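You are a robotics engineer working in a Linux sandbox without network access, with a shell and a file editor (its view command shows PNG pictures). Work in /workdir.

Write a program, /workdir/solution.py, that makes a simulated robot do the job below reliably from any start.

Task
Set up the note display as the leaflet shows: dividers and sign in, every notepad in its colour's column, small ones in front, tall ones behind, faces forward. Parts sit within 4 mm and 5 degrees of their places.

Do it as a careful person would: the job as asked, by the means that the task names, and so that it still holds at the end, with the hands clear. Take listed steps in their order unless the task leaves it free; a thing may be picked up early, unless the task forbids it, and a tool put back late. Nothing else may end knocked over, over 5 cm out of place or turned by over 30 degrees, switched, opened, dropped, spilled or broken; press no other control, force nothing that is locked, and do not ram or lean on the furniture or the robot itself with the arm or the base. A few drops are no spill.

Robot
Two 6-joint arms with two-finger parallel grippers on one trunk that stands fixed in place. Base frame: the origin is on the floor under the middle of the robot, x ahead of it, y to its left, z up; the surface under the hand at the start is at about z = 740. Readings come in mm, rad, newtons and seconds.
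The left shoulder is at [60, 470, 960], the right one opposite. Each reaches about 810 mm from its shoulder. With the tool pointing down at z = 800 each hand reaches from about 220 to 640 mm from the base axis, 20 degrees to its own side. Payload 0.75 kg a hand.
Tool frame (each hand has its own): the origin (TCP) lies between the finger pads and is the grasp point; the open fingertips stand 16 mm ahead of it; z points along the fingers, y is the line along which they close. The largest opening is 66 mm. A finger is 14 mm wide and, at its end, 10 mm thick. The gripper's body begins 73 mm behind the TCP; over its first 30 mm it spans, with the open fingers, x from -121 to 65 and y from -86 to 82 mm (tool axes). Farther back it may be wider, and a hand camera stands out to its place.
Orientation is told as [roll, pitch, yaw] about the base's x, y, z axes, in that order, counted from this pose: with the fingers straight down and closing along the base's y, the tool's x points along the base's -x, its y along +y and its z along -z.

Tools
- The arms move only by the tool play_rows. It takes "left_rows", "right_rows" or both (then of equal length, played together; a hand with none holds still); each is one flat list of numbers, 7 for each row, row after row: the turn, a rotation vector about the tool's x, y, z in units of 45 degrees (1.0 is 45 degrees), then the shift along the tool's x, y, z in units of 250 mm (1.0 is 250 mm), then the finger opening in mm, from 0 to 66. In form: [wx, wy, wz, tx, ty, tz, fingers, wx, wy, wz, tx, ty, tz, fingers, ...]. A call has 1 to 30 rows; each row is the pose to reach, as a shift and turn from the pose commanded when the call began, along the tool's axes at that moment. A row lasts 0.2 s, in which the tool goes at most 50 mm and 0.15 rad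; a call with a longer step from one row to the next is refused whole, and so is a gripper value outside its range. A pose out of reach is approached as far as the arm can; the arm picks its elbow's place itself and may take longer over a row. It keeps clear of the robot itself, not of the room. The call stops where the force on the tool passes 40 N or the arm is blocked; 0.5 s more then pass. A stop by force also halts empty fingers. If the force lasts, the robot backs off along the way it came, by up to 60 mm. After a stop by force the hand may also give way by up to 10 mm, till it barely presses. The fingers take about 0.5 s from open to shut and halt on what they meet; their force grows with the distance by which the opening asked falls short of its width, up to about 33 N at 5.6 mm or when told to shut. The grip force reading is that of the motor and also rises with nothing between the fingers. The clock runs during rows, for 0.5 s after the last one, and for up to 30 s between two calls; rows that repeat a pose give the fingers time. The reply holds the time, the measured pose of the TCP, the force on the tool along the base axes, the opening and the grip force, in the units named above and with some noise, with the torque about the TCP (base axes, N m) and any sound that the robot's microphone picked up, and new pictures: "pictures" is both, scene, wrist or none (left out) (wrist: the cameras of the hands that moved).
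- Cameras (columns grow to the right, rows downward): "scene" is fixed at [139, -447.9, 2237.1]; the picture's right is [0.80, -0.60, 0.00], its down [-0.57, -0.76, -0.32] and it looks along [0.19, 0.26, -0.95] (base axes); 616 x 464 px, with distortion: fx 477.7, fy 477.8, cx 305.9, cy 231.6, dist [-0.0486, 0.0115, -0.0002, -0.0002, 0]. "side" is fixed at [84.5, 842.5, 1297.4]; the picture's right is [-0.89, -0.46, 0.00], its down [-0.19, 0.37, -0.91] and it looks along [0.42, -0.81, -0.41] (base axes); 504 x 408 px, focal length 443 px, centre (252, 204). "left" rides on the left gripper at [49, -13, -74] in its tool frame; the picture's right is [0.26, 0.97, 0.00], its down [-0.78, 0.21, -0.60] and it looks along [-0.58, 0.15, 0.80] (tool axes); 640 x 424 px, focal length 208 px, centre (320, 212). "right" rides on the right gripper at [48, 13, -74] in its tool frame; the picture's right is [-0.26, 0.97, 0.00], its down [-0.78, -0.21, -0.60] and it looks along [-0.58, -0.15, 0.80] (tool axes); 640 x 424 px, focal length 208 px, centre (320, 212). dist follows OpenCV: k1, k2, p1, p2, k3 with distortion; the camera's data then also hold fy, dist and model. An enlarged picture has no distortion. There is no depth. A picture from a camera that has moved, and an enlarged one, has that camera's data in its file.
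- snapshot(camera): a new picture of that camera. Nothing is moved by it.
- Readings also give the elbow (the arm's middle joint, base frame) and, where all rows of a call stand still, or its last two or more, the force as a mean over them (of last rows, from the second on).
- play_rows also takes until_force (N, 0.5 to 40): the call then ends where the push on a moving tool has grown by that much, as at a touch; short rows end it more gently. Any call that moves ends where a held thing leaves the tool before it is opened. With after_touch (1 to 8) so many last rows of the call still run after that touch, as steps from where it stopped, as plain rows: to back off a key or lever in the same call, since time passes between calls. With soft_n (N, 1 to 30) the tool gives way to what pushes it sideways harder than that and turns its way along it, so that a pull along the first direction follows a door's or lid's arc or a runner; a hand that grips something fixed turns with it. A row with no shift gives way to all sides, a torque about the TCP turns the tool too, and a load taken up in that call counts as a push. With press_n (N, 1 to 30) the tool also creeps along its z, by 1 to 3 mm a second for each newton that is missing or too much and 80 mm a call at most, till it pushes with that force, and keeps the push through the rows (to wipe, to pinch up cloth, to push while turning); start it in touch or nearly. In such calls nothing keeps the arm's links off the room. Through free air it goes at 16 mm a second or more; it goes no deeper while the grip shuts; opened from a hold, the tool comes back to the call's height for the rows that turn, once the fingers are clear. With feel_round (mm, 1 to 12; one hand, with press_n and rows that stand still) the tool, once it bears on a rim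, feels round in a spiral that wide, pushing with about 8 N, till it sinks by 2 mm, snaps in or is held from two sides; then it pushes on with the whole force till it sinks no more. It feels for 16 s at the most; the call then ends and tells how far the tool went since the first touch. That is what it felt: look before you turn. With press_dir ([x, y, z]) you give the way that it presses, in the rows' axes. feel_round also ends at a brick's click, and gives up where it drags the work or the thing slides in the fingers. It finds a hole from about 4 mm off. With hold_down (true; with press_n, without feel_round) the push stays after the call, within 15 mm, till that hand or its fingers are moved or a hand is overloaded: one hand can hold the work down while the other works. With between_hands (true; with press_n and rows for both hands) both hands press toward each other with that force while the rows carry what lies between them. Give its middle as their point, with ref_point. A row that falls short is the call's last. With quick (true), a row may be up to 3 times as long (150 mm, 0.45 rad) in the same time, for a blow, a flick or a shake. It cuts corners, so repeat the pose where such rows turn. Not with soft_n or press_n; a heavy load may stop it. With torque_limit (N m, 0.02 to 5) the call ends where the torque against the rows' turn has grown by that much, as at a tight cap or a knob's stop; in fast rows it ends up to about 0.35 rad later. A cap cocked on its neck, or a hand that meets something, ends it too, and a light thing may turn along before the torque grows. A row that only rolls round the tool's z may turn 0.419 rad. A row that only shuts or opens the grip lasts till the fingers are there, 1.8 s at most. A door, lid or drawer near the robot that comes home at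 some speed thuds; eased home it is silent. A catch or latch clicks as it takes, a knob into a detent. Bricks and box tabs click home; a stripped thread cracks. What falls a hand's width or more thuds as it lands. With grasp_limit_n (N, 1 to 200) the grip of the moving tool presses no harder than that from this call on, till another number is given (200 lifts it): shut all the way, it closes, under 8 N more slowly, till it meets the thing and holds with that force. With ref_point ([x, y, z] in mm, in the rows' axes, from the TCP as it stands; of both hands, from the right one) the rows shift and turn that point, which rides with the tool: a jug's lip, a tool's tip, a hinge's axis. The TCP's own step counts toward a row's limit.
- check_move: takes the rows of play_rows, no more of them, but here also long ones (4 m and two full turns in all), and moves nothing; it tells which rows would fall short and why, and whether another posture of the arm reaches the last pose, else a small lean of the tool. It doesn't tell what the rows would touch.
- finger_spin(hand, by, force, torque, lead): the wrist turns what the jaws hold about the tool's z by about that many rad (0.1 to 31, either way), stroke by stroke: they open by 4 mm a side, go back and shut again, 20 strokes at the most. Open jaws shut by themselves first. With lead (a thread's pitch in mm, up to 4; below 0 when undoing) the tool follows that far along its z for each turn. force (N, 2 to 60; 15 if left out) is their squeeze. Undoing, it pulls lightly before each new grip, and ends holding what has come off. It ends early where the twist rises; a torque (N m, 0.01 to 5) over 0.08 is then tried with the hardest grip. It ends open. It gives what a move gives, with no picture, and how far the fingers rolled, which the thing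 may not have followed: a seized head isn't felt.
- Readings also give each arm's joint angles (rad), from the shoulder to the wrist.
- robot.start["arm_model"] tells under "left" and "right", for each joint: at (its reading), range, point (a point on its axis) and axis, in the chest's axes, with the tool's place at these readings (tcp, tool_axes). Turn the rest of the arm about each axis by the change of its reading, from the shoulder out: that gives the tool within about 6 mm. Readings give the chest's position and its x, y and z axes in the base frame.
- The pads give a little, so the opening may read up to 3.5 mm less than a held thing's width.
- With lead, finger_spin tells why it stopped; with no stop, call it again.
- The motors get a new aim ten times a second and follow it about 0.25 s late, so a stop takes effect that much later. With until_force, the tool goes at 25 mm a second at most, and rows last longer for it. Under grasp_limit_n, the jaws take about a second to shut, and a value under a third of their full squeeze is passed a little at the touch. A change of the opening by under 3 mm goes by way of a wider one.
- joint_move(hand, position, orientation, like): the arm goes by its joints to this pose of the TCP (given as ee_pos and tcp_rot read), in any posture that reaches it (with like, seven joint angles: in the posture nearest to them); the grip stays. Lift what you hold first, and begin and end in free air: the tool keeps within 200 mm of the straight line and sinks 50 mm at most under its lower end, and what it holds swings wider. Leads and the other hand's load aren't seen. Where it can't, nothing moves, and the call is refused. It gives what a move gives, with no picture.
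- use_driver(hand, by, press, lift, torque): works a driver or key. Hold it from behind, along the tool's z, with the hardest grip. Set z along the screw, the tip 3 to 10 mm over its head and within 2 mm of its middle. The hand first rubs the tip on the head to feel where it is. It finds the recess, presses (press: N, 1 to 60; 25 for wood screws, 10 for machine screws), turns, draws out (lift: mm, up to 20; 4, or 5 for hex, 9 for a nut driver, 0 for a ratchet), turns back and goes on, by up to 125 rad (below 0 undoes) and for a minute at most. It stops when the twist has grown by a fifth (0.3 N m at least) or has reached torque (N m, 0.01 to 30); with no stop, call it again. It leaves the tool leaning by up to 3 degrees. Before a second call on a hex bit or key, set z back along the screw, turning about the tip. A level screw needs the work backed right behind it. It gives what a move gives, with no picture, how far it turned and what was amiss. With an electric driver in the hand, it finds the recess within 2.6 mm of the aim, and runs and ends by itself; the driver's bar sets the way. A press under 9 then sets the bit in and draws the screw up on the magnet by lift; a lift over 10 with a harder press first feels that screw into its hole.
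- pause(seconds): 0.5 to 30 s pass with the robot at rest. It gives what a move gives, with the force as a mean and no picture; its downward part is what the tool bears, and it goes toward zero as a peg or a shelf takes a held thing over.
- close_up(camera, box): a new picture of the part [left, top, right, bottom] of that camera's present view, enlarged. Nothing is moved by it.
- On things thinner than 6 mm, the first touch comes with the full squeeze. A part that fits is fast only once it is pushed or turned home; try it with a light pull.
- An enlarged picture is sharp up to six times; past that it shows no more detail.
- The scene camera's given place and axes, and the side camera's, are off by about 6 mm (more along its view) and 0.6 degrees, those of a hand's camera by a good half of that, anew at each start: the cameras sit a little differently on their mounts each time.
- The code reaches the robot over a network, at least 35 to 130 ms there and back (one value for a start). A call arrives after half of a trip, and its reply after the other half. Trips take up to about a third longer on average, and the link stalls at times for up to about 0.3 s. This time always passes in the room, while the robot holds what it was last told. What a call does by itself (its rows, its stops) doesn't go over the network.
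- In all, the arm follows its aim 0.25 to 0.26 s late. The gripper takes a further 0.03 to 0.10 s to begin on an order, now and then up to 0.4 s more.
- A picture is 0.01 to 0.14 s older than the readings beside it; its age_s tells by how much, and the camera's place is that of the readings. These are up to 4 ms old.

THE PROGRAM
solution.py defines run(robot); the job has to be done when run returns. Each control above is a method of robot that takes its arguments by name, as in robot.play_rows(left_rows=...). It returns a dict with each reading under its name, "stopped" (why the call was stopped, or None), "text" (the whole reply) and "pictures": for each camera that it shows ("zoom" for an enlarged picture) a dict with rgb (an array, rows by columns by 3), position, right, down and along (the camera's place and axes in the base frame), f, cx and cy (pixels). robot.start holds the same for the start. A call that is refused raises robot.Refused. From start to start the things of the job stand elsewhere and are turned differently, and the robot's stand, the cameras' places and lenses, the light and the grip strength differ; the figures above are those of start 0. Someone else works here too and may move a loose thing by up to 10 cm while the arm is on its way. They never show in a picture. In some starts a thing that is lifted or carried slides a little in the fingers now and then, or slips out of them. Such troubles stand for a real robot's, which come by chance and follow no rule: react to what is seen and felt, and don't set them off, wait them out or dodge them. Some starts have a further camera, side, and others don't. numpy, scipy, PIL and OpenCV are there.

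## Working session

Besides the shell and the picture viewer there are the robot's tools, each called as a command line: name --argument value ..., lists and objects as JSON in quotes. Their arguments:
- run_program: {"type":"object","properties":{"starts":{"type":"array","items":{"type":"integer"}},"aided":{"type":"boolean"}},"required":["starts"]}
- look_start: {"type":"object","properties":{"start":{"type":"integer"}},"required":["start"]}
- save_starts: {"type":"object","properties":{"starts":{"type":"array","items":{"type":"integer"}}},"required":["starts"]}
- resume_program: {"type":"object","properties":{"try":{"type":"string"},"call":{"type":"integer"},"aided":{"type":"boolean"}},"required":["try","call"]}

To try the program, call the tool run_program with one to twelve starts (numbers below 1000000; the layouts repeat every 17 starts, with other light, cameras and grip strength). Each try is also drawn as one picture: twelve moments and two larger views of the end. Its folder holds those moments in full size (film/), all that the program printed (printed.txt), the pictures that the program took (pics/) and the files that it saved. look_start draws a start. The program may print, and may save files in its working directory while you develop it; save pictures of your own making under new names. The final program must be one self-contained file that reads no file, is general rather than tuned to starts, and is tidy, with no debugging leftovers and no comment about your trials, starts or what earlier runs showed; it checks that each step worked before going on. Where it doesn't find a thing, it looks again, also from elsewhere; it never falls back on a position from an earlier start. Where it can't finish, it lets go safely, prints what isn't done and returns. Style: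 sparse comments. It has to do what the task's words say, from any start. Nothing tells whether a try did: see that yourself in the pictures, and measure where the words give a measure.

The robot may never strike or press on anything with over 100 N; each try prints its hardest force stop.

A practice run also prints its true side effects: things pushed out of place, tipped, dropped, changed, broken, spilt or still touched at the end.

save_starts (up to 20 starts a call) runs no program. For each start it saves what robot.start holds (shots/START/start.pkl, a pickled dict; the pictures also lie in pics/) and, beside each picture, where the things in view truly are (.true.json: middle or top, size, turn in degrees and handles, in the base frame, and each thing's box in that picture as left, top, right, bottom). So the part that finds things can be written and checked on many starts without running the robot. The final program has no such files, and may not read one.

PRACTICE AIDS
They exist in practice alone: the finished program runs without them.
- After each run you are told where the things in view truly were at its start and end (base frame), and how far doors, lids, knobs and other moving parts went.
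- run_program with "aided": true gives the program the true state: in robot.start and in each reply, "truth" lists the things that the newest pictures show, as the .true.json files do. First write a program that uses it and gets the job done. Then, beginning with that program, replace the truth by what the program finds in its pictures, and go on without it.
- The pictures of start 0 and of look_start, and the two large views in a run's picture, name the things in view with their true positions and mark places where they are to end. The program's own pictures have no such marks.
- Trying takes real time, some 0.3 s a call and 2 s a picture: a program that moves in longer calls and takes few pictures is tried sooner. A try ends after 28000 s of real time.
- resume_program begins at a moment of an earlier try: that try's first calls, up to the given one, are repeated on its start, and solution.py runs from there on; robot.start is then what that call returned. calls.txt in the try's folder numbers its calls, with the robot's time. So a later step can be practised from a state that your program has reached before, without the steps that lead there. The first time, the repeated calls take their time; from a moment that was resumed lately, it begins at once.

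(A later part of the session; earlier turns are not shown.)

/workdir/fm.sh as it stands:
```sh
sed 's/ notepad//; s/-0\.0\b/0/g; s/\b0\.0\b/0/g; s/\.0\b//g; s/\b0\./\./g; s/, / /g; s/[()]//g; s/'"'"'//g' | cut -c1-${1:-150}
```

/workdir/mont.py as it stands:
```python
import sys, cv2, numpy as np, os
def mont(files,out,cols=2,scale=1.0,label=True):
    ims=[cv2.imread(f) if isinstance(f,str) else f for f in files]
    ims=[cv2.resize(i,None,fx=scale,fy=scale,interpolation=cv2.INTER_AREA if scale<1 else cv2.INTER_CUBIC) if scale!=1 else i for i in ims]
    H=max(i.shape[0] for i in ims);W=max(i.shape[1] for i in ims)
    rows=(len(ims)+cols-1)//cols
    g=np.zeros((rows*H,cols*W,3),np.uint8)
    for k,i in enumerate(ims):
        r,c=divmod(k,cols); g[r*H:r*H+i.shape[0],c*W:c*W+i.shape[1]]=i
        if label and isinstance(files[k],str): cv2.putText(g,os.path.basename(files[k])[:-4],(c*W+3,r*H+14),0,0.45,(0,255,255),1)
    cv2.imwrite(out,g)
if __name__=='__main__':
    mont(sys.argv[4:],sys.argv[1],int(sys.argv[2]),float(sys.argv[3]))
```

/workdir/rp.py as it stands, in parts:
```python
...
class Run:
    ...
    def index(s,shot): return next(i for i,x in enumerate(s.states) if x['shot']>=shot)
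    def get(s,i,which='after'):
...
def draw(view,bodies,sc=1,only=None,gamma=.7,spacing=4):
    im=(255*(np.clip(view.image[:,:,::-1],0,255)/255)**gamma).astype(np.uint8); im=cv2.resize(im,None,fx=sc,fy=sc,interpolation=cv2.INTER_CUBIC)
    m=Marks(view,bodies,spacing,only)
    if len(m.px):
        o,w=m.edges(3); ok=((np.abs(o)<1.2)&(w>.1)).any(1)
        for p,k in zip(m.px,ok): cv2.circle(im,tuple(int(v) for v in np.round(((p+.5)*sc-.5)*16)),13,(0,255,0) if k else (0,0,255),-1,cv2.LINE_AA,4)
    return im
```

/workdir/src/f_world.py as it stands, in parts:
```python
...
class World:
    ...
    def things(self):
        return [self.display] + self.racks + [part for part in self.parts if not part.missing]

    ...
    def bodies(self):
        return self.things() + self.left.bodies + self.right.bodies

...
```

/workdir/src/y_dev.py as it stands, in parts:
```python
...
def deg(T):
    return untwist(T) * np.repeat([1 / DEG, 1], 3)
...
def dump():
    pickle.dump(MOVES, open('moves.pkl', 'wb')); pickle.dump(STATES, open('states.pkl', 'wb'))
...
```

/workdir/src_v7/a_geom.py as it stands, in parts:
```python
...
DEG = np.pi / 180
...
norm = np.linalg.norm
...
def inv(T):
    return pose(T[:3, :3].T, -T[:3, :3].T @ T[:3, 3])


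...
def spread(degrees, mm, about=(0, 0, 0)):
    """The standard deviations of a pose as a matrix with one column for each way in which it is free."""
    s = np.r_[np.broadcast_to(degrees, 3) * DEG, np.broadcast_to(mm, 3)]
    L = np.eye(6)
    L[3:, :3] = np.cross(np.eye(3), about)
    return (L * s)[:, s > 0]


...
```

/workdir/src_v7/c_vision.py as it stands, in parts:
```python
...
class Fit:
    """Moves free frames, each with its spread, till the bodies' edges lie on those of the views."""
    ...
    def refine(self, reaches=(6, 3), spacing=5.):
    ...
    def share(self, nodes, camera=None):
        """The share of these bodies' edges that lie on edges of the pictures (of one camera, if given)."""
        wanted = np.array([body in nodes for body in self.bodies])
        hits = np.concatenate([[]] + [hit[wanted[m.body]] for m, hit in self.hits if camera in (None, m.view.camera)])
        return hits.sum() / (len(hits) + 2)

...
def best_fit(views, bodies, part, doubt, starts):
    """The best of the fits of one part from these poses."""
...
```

```bash
cd /workdir && sed -n '/^class Marks/,/^def comb/p' src/c_vision.py; cat rp.py
```

```text
class Marks:
    """The points on the bodies' edges that a view should show, and the change of colour expected across each."""

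    def __init__(self, view, bodies, spacing=5., only=None):
        self.view, self.bodies = view, bodies + view.hiders
        bodies, C = self.bodies, view.camera.world()
        eye, found = C[:3, 3], []
        for b, node in enumerate(bodies):
            if only is not None and node not in only:
                continue
            s, M = node.shape, inv(C) @ node.world()
            local, ray = apply(M, s.at), s.at - inv(M)[:3, 3]
            px = view.project(local)
            length = norm(view.project(local + s.step @ M[:3, :3].T) - px, axis=1)
            ok = (s.drawn & (local[:, 2] > 15) & view.inside(px, 6) & (length * local[:, 2] > .25 * view.f)
                  & (np.minimum((ray * s.side_a).sum(1), (ray * s.side_b).sum(1)) < 0))
            i = np.flatnonzero(ok)
            i = i[np.diff(np.floor(np.cumsum(np.r_[spacing / 2, length[i]]) / spacing)) > 0]
            found.append(np.c_[np.full(len(i), b), s.owner[i], s.at[i], s.step[i]])
        found = np.vstack(found)
        self.body, self.solid = found[:, 0].astype(int), found[:, 1].astype(int)
        self.at, self.step = found[:, 2:5], found[:, 5:]
        self.update()
        rays = view.rays(self.px)
        self.keep((cast(eye, rays, bodies)[0] - self.depth) * norm(rays, axis=1) > -.6)
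        rays = view.rays(np.vstack([self.px - 1.5 * self.normal, self.px + 1.5 * self.normal]))
        depth, body, solid, normal = cast(eye, rays, bodies)
        stuff = stuff_at(bodies, body, solid)
        ground = eye + rays * ((TABLE - eye[2]) / np.minimum(rays[:, 2], -1e-6))[:, None]
        stuff[(body < 0) & (norm(ground - np.tile(self.world, (2, 1)), axis=1) < 110)] = 'wood'
        names, which = np.unique(stuff, return_inverse=True)
        paint = np.log([PAINT.get(n, (np.nan,) * 3) for n in names]).reshape(-1, 3)[which] + .3 * (np.clip(normal[:, 2:], -.5, 1) - 1)
        (sa, sb), (na, nb), (pa, pb), (da, db) = (np.split(a, 2) for a in (stuff, normal, paint, depth))
        own = stuff_at(bodies, self.body, self.solid)
        flat = (sa == sb) & ((na * nb).sum(1) > .9)
        hidden = (sa == 'mask') | (sb == 'mask') | (((sa == 'finger') | (sb == 'finger')) & (own != 'finger'))
        self.change = np.nan_to_num(pb - pa)
        self.change[(sa == sb) & (np.abs(na[:, 2] - nb[:, 2]) < .5)] = 0
        self.change[sa == 'finger'], self.change[sb == 'finger'] = 1, -1
        self.keep(~hidden & ~(flat & (np.abs(np.minimum(da, 1e5) - np.minimum(db, 1e5)) < 8))
                  & ~((sa == 'finger') & (sb == 'finger')))

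    def keep(self, which):
        for name in ('body', 'solid', 'at', 'step', 'world', 'depth', 'px', 'normal', 'change'):
            if hasattr(self, name):
                setattr(self, name, getattr(self, name)[which])

    def update(self):
        W = np.array([node.world() for node in self.bodies])[self.body]
        self.world = np.einsum('nij,nj->ni', W[:, :3, :3], self.at) + W[:, :3, 3]
        local = apply(inv(self.view.camera.world()), self.world)
        self.depth, self.px = local[:, 2], self.view.project(local)
        along = self.view.pixel(self.world + .1 * np.einsum('nij,nj->ni', W[:, :3, :3], self.step)) - self.px
        self.normal = along[:, ::-1] * [-1, 1] / norm(along, axis=1, keepdims=True)

    def kinds(self):
        """Which of the view's maps of gaps each point belongs to."""
        bright = self.change.mean(1)
        turned = np.arctan2(self.normal[:, 1], self.normal[:, 0]) + np.pi * (bright < 0)
        kind = np.round(turned / (np.pi / 8)).astype(int) % 16
        return np.where(np.abs(bright) > .25, kind, 16 + kind % 8)

    def motion(self, free):
        """How far each point moves in the picture for each free way of the frames."""
        view, columns = self.view, []
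        C = view.camera.world()
        for node, L in free:
            W = node.world()
            sign = np.array([b.under(node) for b in self.bodies], float)[self.body] - view.camera.under(node)
            w, v = (W[:3, :3] @ L[:3]).T, (W[:3, :3] @ L[3:]).T
            columns.append((np.cross(w[None], (self.world - W[:3, 3])[:, None]) + v) * sign[:, None, None])
        d = np.concatenate(columns, 1) @ C[:3, :3]
        return (view.f * d[..., :2] - (self.px - view.centre)[:, None] * d[..., 2:]) / self.depth[:, None, None]

    def edges(self, reach):
        """The edges that cross each point's normal: their offsets and how well they suit."""
        s = np.arange(-reach - 3, reach + 3.1, .5)
        line = self.px[:, None] + s[:, None] * self.normal[:, None]
        along = self.normal[:, None, ::-1] * [1, -1]
        strip = sum(self.view.colours(line + a * along) for a in (-2, -1, 0, 1, 2)) / 5
        slope = norm(strip[:, 2:] - strip[:, :-2], axis=2)
        a, b, c = slope[:, 2:-4], slope[:, 3:-3], slope[:, 4:-2]
        offset = s[4:-4] + .25 * np.clip((c - a) / np.maximum(2 * b - a - c, 1e-6), -1, 1)
        change = np.log((strip[:, 7:-1] + 10) / (strip[:, 1:-7] + 10))
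        strength = b / (strip[:, 4:-4].mean(2) + 15)
        weight = np.where((b >= a) & (b > c) & (strength > .015), strength / (strength + .06), 0)
        scale = CHROMA + .6 / 3
        seen, meant = change @ scale, (self.change @ scale)[:, None]
        size = norm(meant, axis=2)
        agree = (seen * meant).sum(2) / (norm(seen, axis=2) * size + 1e-9)
        weight *= np.where(size > .05, np.clip(.55 + .7 * agree, .05, 1), .7) * self.view.inside(line[:, 4:-4], 2)
        best = np.argsort(-weight, 1)[:, :5]
        return np.take_along_axis(offset, best, 1), np.take_along_axis(weight, best, 1)


class Fit:
    """Moves free frames, each with its spread, till the bodies' edges lie on those of the views."""

    def __init__(self, views, bodies, free, only=None):
        self.views, self.bodies, self.free, self.only = views, bodies, free, only
        self.rest = [node.T.copy() for node, L in free]
        self.cuts = np.cumsum([0] + [L.shape[1] for node, L in free])
        self.d = np.zeros(self.cuts[-1])
        self.score, self.hits = 0., []
        self.cov = np.eye(len(self.d))

    def set(self, d):
        self.d = d
        for (node, L), T, a, b in zip(self.free, self.rest, self.cuts, self.cuts[1:]):
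            node.T = T @ twist(L @ d[a:b])

    def marks(self, spacing):
        found = [Marks(view, self.bodies, spacing, self.only) for view in self.views]
        return [m for m in found if len(m.px)]

    def guesses(self, count=4, tries=6000, spacing=9., width=1.3):
        """The best few values of the free frames by distance to edges of like direction, with their scores."""
        marks = self.marks(spacing)
        if not marks:
            return []
        rng = np.random.default_rng(0)
        parts = []
        for m in marks:
            m.keep(rng.permutation(len(m.px))[:350])
            parts.append((m, m.motion(self.free), m.kinds()))
        J = np.concatenate([j for m, j, kind in parts])
        gain, axes = np.linalg.eigh(np.einsum('nki,nli->kl', J, J) / len(J))
        gain = np.sqrt(np.maximum(gain, 1e-9))

        def rate(D, radius):
            table = np.exp(-.5 * (np.arange(256) / 4 / radius) ** 2).astype(np.float32)
            total = 0
            for m, j, kind in parts:
                gaps = m.view.gaps()
                x, y = (np.clip(m.px[:, i] + 1.5 + (D - self.d) @ j[..., i].T, 0, m.view.size[i] + 1).astype(np.int32)
                        for i in (0, 1))
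                total = total + table[gaps[kind, y, x]].sum(1)
            return total / len(J) - .002 * (D ** 2).sum(1)

        radius = np.clip(gain.max() / 5, 1.5, 5)
        D = self.d + rng.normal(size=(tries, len(gain))) * width * np.minimum(1, gain / radius) @ axes.T
        while True:
            order = np.argsort(-rate(D, radius))[:600]
            kept = []
            for d in D[order]:
                if all(norm((d - k) @ axes * gain) > 2.2 * radius for k in kept):
                    kept.append(d)
                    if len(kept) == 3 * count:
                        break
            if radius < 1.3:
                kept = np.array(kept[:count])
                return list(zip(rate(kept, radius), kept))
            step = np.minimum(.7 * radius / gain, .6)
            D = np.vstack([k + np.vstack([0 * k, rng.normal(size=(200, len(gain))) * step @ axes.T]) for k in kept])
            radius *= .72

    def refine(self, reaches=(6, 3), spacing=5.):
        for reach in reaches:
            marks = self.marks(spacing)
            if not marks:
                self.score, self.hits = 0., []
                return self
            J = np.concatenate([np.einsum('nki,ni->nk', m.motion(self.free), m.normal) for m in marks])
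            offset, weight = (np.concatenate(a) for a in zip(*(m.edges(reach) for m in marks)))
            noise = np.concatenate([np.hypot(.6, .2 * m.view.f / m.depth) for m in marks])
            step = np.zeros(len(self.d))
            for wide in np.r_[np.linspace(reach * .45, 0, 7), 0, 0]:
                miss = offset - (J @ step)[:, None]
                sigma = np.hypot(noise, wide)
                like = weight * np.exp(-.5 * (miss / sigma[:, None]) ** 2)
                like /= like.sum(1, keepdims=True) + .12
                w = 1 / (2.5 * sigma) ** 2
                H = J.T @ (J * (w * like.sum(1))[:, None]) + np.eye(len(step))
                step += np.linalg.solve(H, J.T @ (w * (like * miss).sum(1)) - self.d - step)
            self.set(self.d + step)
        self.cov, self.score = np.linalg.inv(H), like.sum(1).mean()
        self.hits = list(zip(marks, np.split(like.sum(1), np.cumsum([len(m.px) for m in marks]))))
        return self

    def share(self, nodes, camera=None):
        """The share of these bodies' edges that lie on edges of the pictures (of one camera, if given)."""
        wanted = np.array([body in nodes for body in self.bodies])
        hits = np.concatenate([[]] + [hit[wanted[m.body]] for m, hit in self.hits if camera in (None, m.view.camera)])
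        return hits.sum() / (len(hits) + 2)

    def search(self, count=3, **options):
        results = []
        for d in [self.d] + [d for rating, d in self.guesses(count, **options)]:
            self.set(d)
            self.refine((5, 3), 9.)
            results.append((self.score - .002 * self.d @ self.d, self.d))
        self.set(max(results, key=lambda r: r[0])[1])
        return self.refine((4, 3))

    def spread_of(self, node):
        k = [n for n, L in self.free].index(node)
        a, b = self.cuts[k:k + 2]
        return self.free[k][1] @ np.linalg.cholesky(self.cov[a:b, a:b])


def best_fit(views, bodies, part, doubt, starts):
    """The best of the fits of one part from these poses."""
    rated = []
    for T in starts:
        part.T = T
        fit = Fit(views, bodies, [(part, doubt)], [part])
        rated.append((max(fit.guesses(1, 1500) + [(0, None)], key=lambda g: g[0])[0] if len(starts) > 3 else 0, len(rated), fit))
    found = []
    for rating, i, fit in sorted(rated, reverse=True)[:3]:
        fit.set(fit.d)
        found.append((fit.search().share([part]), i, fit))
    fit = max(found)[2]
    fit.set(fit.d)
    return fit


def comb(view, root, bodies, xs, ys, yaws, step=4., count=5):
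"""offline replay of logged looks"""
import sys; sys.path.insert(0,'/workdir')
import json,glob,re
for f in ('a_geom','b_model','c_vision','c_search','d_kin','e_arm','f_world','g_plan','h_job','y_dev'): exec(open(f'/workdir/src/{f}.py').read())
from mont import mont
def load(path):
    c=json.load(open(path[:-4]+'.json')); c['rgb']=cv2.imread(path)[:,:,::-1]; return c
class Run:
    def __init__(s,run,st):
        s.dir=f'/workdir/runs/{run}_start{st}'; s.st=st
        s.states=pickle.load(open(s.dir+'/states.pkl','rb'))
        s.files=sorted((f for f in glob.glob(s.dir+'/pics/*.png') if not os.path.basename(f).startswith('000')),key=lambda f:int(os.path.basename(f).split('_')[0]))
    def index(s,shot): return next(i for i,x in enumerate(s.states) if x['shot']>=shot)
    def get(s,i,which='after'):
        class R: start=pickle.load(open(f'/workdir/shots/{s.st%17}/start.pkl','rb'))
        w=World(R); x=s.states[i]; st=x[which]
        for p in w.parts: p.goal=Node(np.eye(4))
        N=all_nodes(w)
        for n,e in zip(N,st):
            if e is not None: n.T,n.parent,n.colour=e[0].copy(),None if e[1] is None else N[e[1]],e[2]
        for a,h in zip(w.arms,x['held']): a.held=N[h] if h else None
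        views=[View(load(s.files[k]),N[c]) for k,c in x['views']]
        return w,views,[(N[k],L) for k,L in x['free']]
def draw(view,bodies,sc=1,only=None,gamma=.7,spacing=4):
    im=(255*(np.clip(view.image[:,:,::-1],0,255)/255)**gamma).astype(np.uint8); im=cv2.resize(im,None,fx=sc,fy=sc,interpolation=cv2.INTER_CUBIC)
    m=Marks(view,bodies,spacing,only)
    if len(m.px):
        o,w=m.edges(3); ok=((np.abs(o)<1.2)&(w>.1)).any(1)
        for p,k in zip(m.px,ok): cv2.circle(im,tuple(int(v) for v in np.round(((p+.5)*sc-.5)*16)),13,(0,255,0) if k else (0,0,255),-1,cv2.LINE_AA,4)
    return im
```

```bash
cd /workdir && python3 mont.py v/a.png 3 0.48 runs/039_start48/ov/{302,303,305,308,311,314,315,317,318}.jpg
```

```text
(no output)
```

View /workdir/v/a.png

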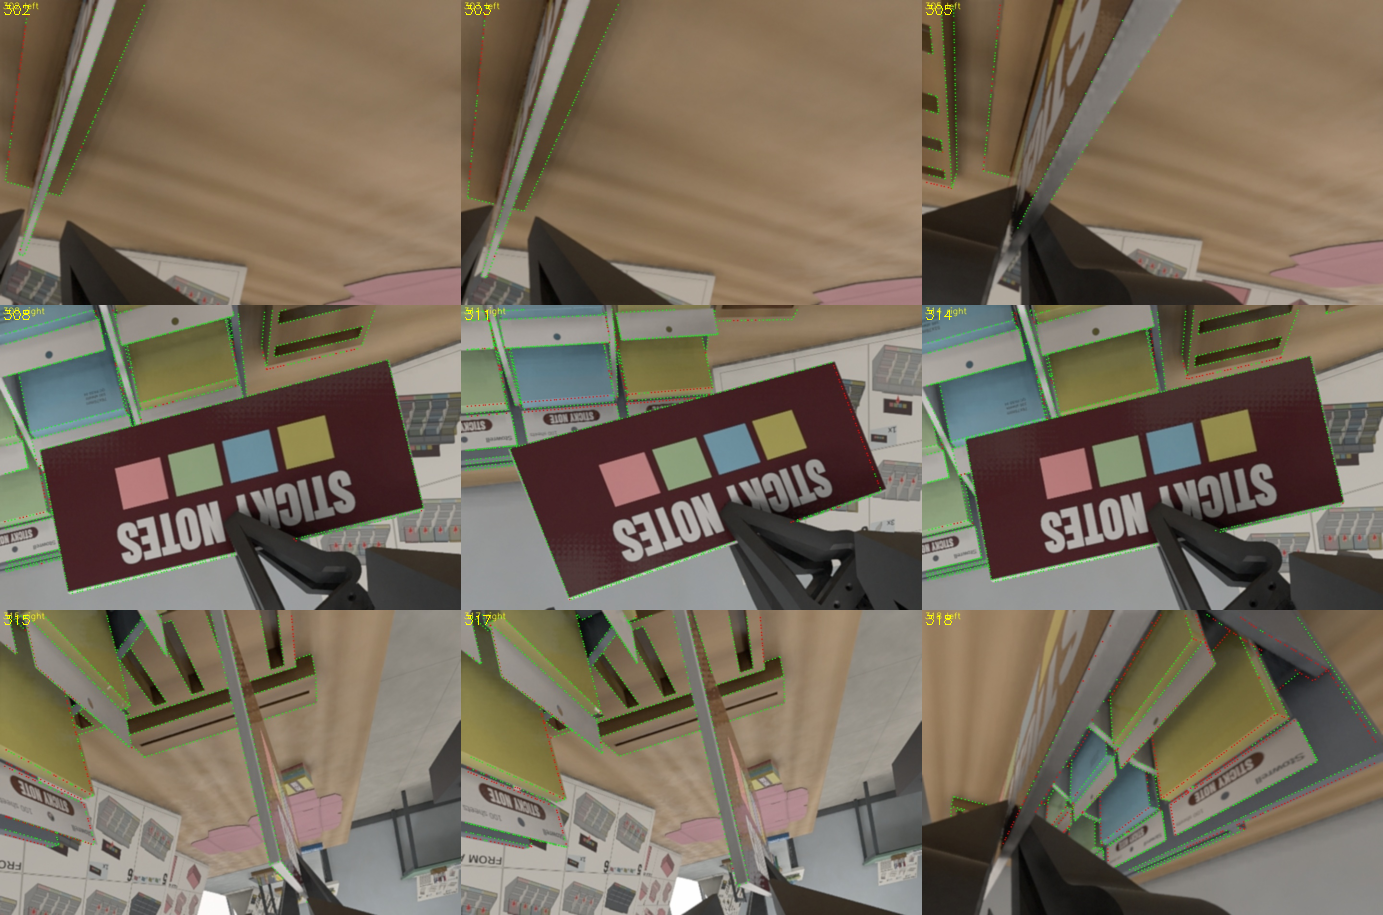

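```bash
cd /workdir && cat > ds.py <<'EOF'
from rp import *
import sys
from multiprocessing import Pool
def one(st):
    r=Run(sys.argv[1],st); out=[]
    for i,x in enumerate(r.states):
        if len({c for k,c in x['views']})<2 or not any(x['held']): continue
        w,views,free=r.get(i)
        holder=next(a for a in w.arms if a.held); part=holder.held
        if free[-1][0] is not part: continue
        cams=list(dict.fromkeys(v.camera for v in views))
        if cams[0] is not holder.camera: continue
        f=Fit([v for v in views if v.camera is cams[1]],w.bodies(),[(part,spread(.001,.001))],[part]).refine((3,))
        if not f.hits: continue
        hit=np.concatenate([h for m,h in f.hits]); step=np.vstack([m.step for m,h in f.hits])
        W=step[:,1:]**2
        out.append((st,x['shot'],part.kind,round(f.share([part]),2),((hit@W+4)/(W.sum(0)+8)).round(2).tolist(),W.sum(0).round().astype(int).tolist()))
    return out
with Pool(4) as p: R=sum(p.map(one,[int(s) for s in sys.argv[2:]]),[])
pickle.dump(R,open('/tmp/ds.pkl','wb'))
for kind in ('divider','tall','square','small','sign'):
    v=np.array([min(r[4]) for r in R if r[2]==kind and r[3]>.66]); print(kind,len(v),np.percentile(v,[0,2,5,10,25,50,90]).round(2))
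for r in sorted([r for r in R if r[3]>.66],key=lambda r:min(r[4]))[:40]: print(*r)
EOF
nproc; time python3 ds.py 039 42 43 44 45 46 47 48 49
```

```text
2
divider 152 [0.63 0.64 0.67 0.69 0.75 0.78 0.82]
tall 170 [0.65 0.67 0.68 0.71 0.73 0.76 0.8 ]
square 160 [0.6  0.66 0.67 0.69 0.73 0.76 0.81]
small 167 [0.63 0.69 0.71 0.73 0.76 0.78 0.82]
sign 77 [0.14 0.15 0.16 0.47 0.68 0.79 0.82]
48 355 sign 0.67 [0.79, 0.14] [558, 120]
48 415 sign 0.69 [0.78, 0.14] [742, 113]
48 407 sign 0.69 [0.77, 0.15] [745, 102]
48 393 sign 0.68 [0.78, 0.16] [736, 136]
48 399 sign 0.69 [0.78, 0.16] [738, 115]
48 427 sign 0.69 [0.78, 0.17] [738, 122]
48 321 sign 0.71 [0.79, 0.18] [736, 109]
48 390 sign 0.69 [0.78, 0.41] [829, 237]
48 311 sign 0.72 [0.8, 0.51] [715, 249]
47 274 sign 0.76 [0.83, 0.56] [745, 246]
48 219 square 0.71 [0.77, 0.6] [618, 351]
48 424 sign 0.76 [0.81, 0.6] [829, 213]
48 402 sign 0.76 [0.8, 0.61] [849, 210]
42 195 square 0.71 [0.81, 0.62] [252, 300]
42 27 divider 0.68 [0.72, 0.63] [211, 196]
43 15 divider 0.69 [0.74, 0.63] [378, 308]
48 217 square 0.67 [0.74, 0.63] [264, 390]
48 283 small 0.72 [0.76, 0.63] [608, 285]
48 383 sign 0.7 [0.74, 0.63] [323, 172]
48 387 sign 0.72 [0.75, 0.63] [440, 176]
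43 23 divider 0.67 [0.64, 0.7] [182, 221]
46 23 divider 0.67 [0.64, 0.7] [222, 244]
48 381 sign 0.72 [0.76, 0.64] [348, 176]
48 385 sign 0.71 [0.75, 0.64] [337, 176]
48 21 divider 0.67 [0.69, 0.65] [307, 283]
48 143 tall 0.72 [0.79, 0.65] [238, 254]
48 373 sign 0.72 [0.75, 0.65] [537, 170]
42 123 tall 0.72 [0.79, 0.66] [234, 256]
43 192 square 0.73 [0.81, 0.66] [271, 355]
43 194 square 0.77 [0.82, 0.66] [641, 330]
45 202 square 0.73 [0.82, 0.66] [259, 346]
46 188 square 0.72 [0.79, 0.66] [232, 257]
46 190 square 0.76 [0.81, 0.66] [564, 298]
48 49 divider 0.71 [0.76, 0.66] [363, 316]
48 379 sign 0.73 [0.76, 0.66] [508, 176]
42 84 tall 0.73 [0.67, 0.77] [285, 400]
42 121 tall 0.77 [0.67, 0.83] [276, 398]
44 112 tall 0.72 [0.79, 0.67] [206, 264]
46 112 tall 0.72 [0.77, 0.67] [208, 265]
48 15 divider 0.69 [0.72, 0.67] [377, 311]
real	0m58.527s
user	1m47.956s
sys	0m1.982s
```

```bash
cd /workdir && cat > /tmp/t1.py <<'EOF'
import sys; sys.path.insert(0,'/workdir')
from rp import *
r=Run('039',48)
for shot in (321,323,):
    i=r.index(shot)
    w,views,free=r.get(i,'before'); wa,_,_=r.get(i,'after')
    w.left.tool.T=wa.left.tool.T.copy(); part=w.right.held
    lv=[v for v in views if v.camera is w.left.camera]; rv=[v for v in views if v.camera is w.right.camera]
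    T=part.T
    f=best_fit(lv,w.bodies(),part,spread((5,1.5,1.5),(3,7,8)),[T]); print(shot,'part from prior',f.share([part]).round(2),deg(inv(T)@part.T).round(1))
    print(' holder after',deg(inv(w.right.tool.T)@wa.right.tool.T).round(1), 'L',[np.round(norm(L,axis=1)*np.repeat([1/DEG,1],3),1) for n,L in free[:1]])
    fixed=[n for n in w.things() if n is not part]
    T0=w.right.tool.T
    for name,Ts in (('prior',T0),('after',wa.right.tool.T)):
        w.right.tool.T=Ts
        f=Fit(rv,w.bodies(),[(w.right.tool,spread(.5,1))],fixed).refine((5,3)); print('  ',name,f.score.round(3),deg(inv(T0)@w.right.tool.T).round(1),[len(h) for m,h in f.hits])
        cv2.imwrite(f'/tmp/{name}{shot}.png',draw(rv[0],w.bodies(),1.5,fixed))
    w.right.tool.T=T0
mont_files=['/tmp/prior321.png','/tmp/after321.png']
EOF
python3 /tmp/t1.py; python3 mont.py v/a.png 2 0.75 /tmp/prior321.png /tmp/after321.png
```

```text
321 part from prior 0.82 [ 0.3  0.5 -1.   3.4 -0.3 -5.9]
 holder after [-0.5  0.1  1.   3.  -2.4  8.2] L [array([0.7, 0.7, 0.7, 3.1, 2.6, 2.8])]
   prior 0.591 [-0.   0.   0.4  2.8 -0.4  1.6] [397, 503]
   after 0.621 [-0.5  0.2  1.   2.8 -2.2  9. ] [393, 495]
323 part from prior 0.76 [-2.4 -0.1 -0.2  2.9 -9.1 -1.6]
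 holder after [ 0.3 -0.3 -0.6 -3.   0.2 -0.2] L [array([0.4, 0.4, 0.4, 1.3, 1.2, 1.3])]
   prior 0.543 [ 0.3 -0.4 -0.6 -2.1  0.  -0.3] [475, 340]
   after 0.581 [ 0.3 -0.2 -0.6 -3.5  0.2 -0.4] [476, 341]
```

View /workdir/v/a.png

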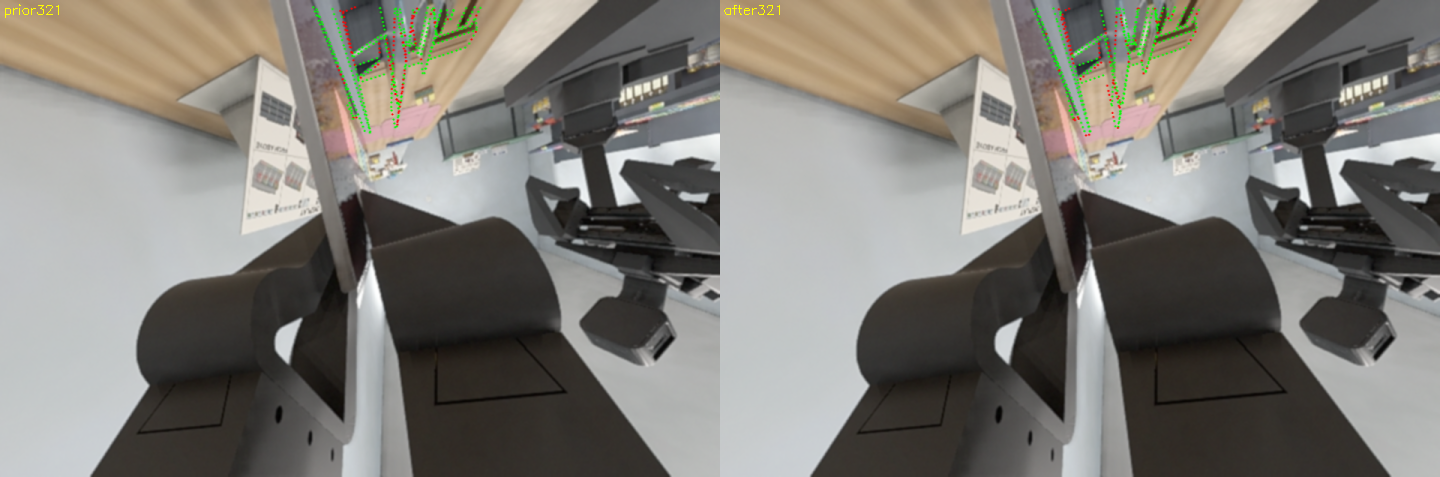

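```bash
cd /workdir && ./tr.sh 039 48 22 150; cat runs/039_start48/printed.txt | tail -5; sed -n '/^def spread/,/^class/p' src/a_geom.py src/c_vision.py | head -40
```

```text
  look left .72 [.1 -.2 0 .5 .1 -.3] [] 422
  look right .72 [.2 0 0 -.9 -.2 -.5] [.84 [0 .2 .4 -1.3 -1.7 -6.9] ] 423
  look left .74 [.1 -.1 0 -2.7 -.7 .6] [.75 [0 .2 .4 -1.3 -1.7 -6.9] ] 424
PLAN sign 1.03 |r tilt 62 lean 0 roll -1 th 3.3 at [-1 -52 67] [0 1.5]
  route left 3 0 3 2 [25 25]
  arrived left [0 -.1 .1 -.1 -.2 -.1] [.5 -.4 2 .4 1.3 -.9]
  route right 2 0 2 3 [25 23]
  arrived right [.1 .1 -.1 0 .4 -.5] [.3 .8 .9 1.1 1.3 -1.6]
  post left 1.27 [602.4 -95.8 912.1] [437.9 -35.9 1025.4]
  route left 3 0 3 2 [25 25]
  arrived left [0 0 -.1 -.2 -.1 .1] [1.1 .5 1.2 -.8 .9 1]
  look left .72 [-.5 -.1 0 .8 -.8 -1.4] [] 425
  wider right [.63 .62 .62]
  look right .6 [0 .1 .2 -.1 -.6 .6] [.82 [-.1 -.2 -.6 1.4 .6 6.8] ] 426
  look left .71 [.5 -.1 .1 -2.2 .5 .2] [.69 [-.1 -.2 -.6 1.4 .6 6.8] ] 427
INHAND 33.7 [-.6 -.1 -.1 6.4 .4 2.5]
TROUBLE the sign has slid in the fingers [0 66.4 33.7 3] [602.1 -94.3 947.9] call 1507
  route left 3 0 3 2 [25 25]
  arrived left [0 -.1 -.2 -.1 .7 -.5] [.5 -.4 2 .4 1.3 -.9]
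  route right 3 0 3 2 [25 25]
  arrived right [0 .2 .2 .9 1.5 1.1] [.6 -.4 2 .3 1.3 -.8]
STOPPED the place is out of reach
Stopped: the place is out of reach
Not done: the sign (the sign has slid in the fingers)
def spread(degrees, mm, about=(0, 0, 0)):
    """The standard deviations of a pose as a matrix with one column for each way in which it is free."""
    s = np.r_[np.broadcast_to(degrees, 3) * DEG, np.broadcast_to(mm, 3)]
    L = np.eye(6)
    L[3:, :3] = np.cross(np.eye(3), about)
    return (L * s)[:, s > 0]


def widened(A, B):
    return np.linalg.cholesky(A @ A.T + B @ B.T)


def aimed(z, y, p):
    z = z / norm(z)
    x = np.cross(y, z) / norm(np.cross(y, z))
    return pose(np.c_[x, np.cross(z, x), z], p)


def raised(T, height):
    return shift(z=height) @ T


# ---------------------------------------------------------------- solids

class Solid:
```

```bash
cd /workdir && for s in 42 43 44 45 46 47 49; do echo "== $s"; awk '/PLAN sign/{c=1} /^CHECK/{c=0} c' runs/039_start$s/trace.txt | grep -E 'PLAN|DOWN|BLOCKED|SLID|RELEASE|PLACED|TROUBLE' | ./fm.sh 120; done
```

```text
== 42
PLAN sign 5.64 |l tilt -30 lean 0 roll 1 th 4 at [0 0 60] |r tilt 60 lean 0 roll -1 th 4 at [0 -50 60] [0 1.5] [426.4 47
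  DOWN 10.3 13.74 [2.6 -.5 .8 -.9 3.1 18.2]
  DOWN 10.3 18.7 [2.9 1.1 .2 2.5 .2 13.7]
BLOCKED sign 1 17.3 17.59 [2.8 2.4 -.2 1.2 -.4 12.7]
  DOWN 10.3 15.09 [2.7 2.2 -.1 1.7 -.8 10.4]
  DOWN 10.3 20.01 [2.7 -1.4 -.4 .7 -.5 15.4]
BLOCKED sign 1 17.3 20.89 [2.9 -1.6 .5 1 -.3 15.9]
  DOWN 10.3 11.66 [3.2 0 -.6 .8 -.6 6]
SLID IN 11.39
  DOWN 1.5 1.23 [.3 0 -.7 1.6 -1.4 1.2]
RELEASE [.3 0 -.9 1.7 -.9 1]
PLACED sign .79 [0 .2 .3 .5 -1.1 -.3]
== 43
PLAN sign 5.92 |l tilt -30 lean 0 roll 1 th 4 at [0 0 60] |r tilt 60 lean 0 roll -1 th 4 at [0 -50 60] [0 1.5] [427.3 47
  DOWN 10.3 8.21 [2.9 .3 -.3 1.1 1.6 13.2]
  DOWN 10.3 12.13 [2.9 .5 -.4 1 0 7.1]
  DOWN 1.5 .68 [.2 .3 -.6 1.4 -.9 .7]
RELEASE [.1 0 -.5 1.5 -.9 .2]
PLACED sign .8 [0 -.8 .2 1.4 -1 0]
== 44
PLAN sign 4.48 |l tilt -30 lean 0 roll 1 th 4 at [0 25 60] |r tilt 60 lean 0 roll -1 th 4 at [0 -25 60] [0 1.5] [371.9 -
  DOWN 10.3 11.85 [2.8 .3 -.5 1.8 .6 16.8]
  DOWN 10.3 15.23 [3.6 -.2 0 .8 .1 8.9]
BLOCKED sign 1 17.3 15.42 [3.7 0 .7 .1 .4 8.9]
  DOWN 10.3 11.94 [3.4 .2 .3 .7 .6 6.1]
SLID IN 12.15
  DOWN 1.5 2.95 [.3 -.3 .4 -.4 1.7 3]
RELEASE [.5 0 .3 -.5 1.1 3.4]
PLACED sign .81 [0 -.4 0 .7 .3 0]
== 45
PLAN sign 5.7 |l tilt -30 lean 0 roll 1 th 4 at [0 0 60] |r tilt 60 lean 0 roll -1 th 4 at [0 -50 60] [0 1.5] [424.7 47.
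  DOWN 10.3 13.8 [2.9 0 .4 -.2 1.4 18.8]
BLOCKED sign 0 17.3 14.08 [2.6 .2 .4 -.2 1.1 18.7]
  DOWN 10.3 16.94 [3.3 .9 -.1 1.3 -.1 11.1]
BLOCKED sign 1 17.3 15.14 [3.5 1.1 -.5 1.6 -.3 9.1]
  DOWN 10.3 13.99 [3.4 1 -.4 1.2 -1.2 8]
SLID IN 13.65
  DOWN 1.5 2.44 [.3 .8 -.6 .3 -1.9 2.4]
RELEASE [.3 .4 -.1 1.1 -1 .6]
PLACED sign .83 [-.1 -.2 .2 .7 -1 -.1]
== 46
PLAN sign 4.48 |l tilt -30 lean 0 roll 1 th 4 at [0 25 60] |r tilt 60 lean 0 roll -1 th 4 at [0 -25 60] [0 1.5] [372.4 -
  DOWN 10.3 10 [2.5 0 .1 .1 1.7 14.4]
  DOWN 10.3 13.13 [2.1 .1 .2 0 .2 9.6]
  DOWN 1.5 .32 [.1 .1 -.1 .2 .2 .3]
RELEASE [.1 .6 .2 -.6 .7 .2]
PLACED sign .81 [0 -.5 -.1 .8 .3 0]
== 47
PLAN sign 4.48 |l tilt -30 lean 0 roll 1 th 4 at [0 25 60] |r tilt 60 lean 0 roll -1 th 4 at [0 -25 60] [0 1.5] [376.7 -
  DOWN 10.3 11.76 [2.9 -.2 .2 0 1.6 16.8]
  DOWN 10.3 12.41 [1.9 -.2 .2 1.1 .3 9.1]
  DOWN 1.5 1.18 [.1 -.1 -.2 .9 1 1.2]
RELEASE [.2 .5 0 0 .9 .2]
PLACED sign .82 [.1 -.5 0 .5 .6 .1]
== 49
PLAN sign 6.11 |l tilt -30 lean 0 roll 1 th 4 at [0 0 60] |r tilt 60 lean 0 roll -1 th 4 at [0 -50 60] [0 1.5] [428.1 47
  DOWN 10.3 16 [3 -.3 .7 -.9 1.6 21.3]
BLOCKED sign 0 17.3 15.18 [2.9 -.1 1 -1.2 1.4 20.3]
  DOWN 10.3 13.43 [3 .3 .8 -.7 1.5 18.6]
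SLID IN 13.39
  DOWN 10.3 21.54 [2.9 1 .3 1.3 1.3 16.4]
BLOCKED sign 1 17.3 20.58 [2.9 1.5 0 .7 .9 15.5]
  DOWN 10.3 18.62 [2.7 1.4 .1 1.2 1.2 13.9]
  DOWN 10.3 16.95 [3.6 .2 -.4 1.4 -.4 10.7]
BLOCKED sign 1 17.3 16.44 [3.7 .3 -.4 1.3 -.3 10]
  DOWN 10.3 14.56 [3.7 .4 -.3 1.2 -.4 8.1]
  DOWN 10.3 17.46 [3 .1 -.4 .6 .1 12.3]
BLOCKED sign 1 17.3 18.12 [2.8 -.4 -.3 1.1 -.7 13.2]
  DOWN 10.3 12.73 [3.1 .1 -.6 1.2 -.4 7.3]
SLID IN 11.73
  DOWN 1.5 1.11 [.2 .2 -.7 1.8 -.9 1.1]
RELEASE [.1 0 -.8 1.9 -.9 1.4]
PLACED sign .81 [0 -2.4 .3 1 -1 .1]
```

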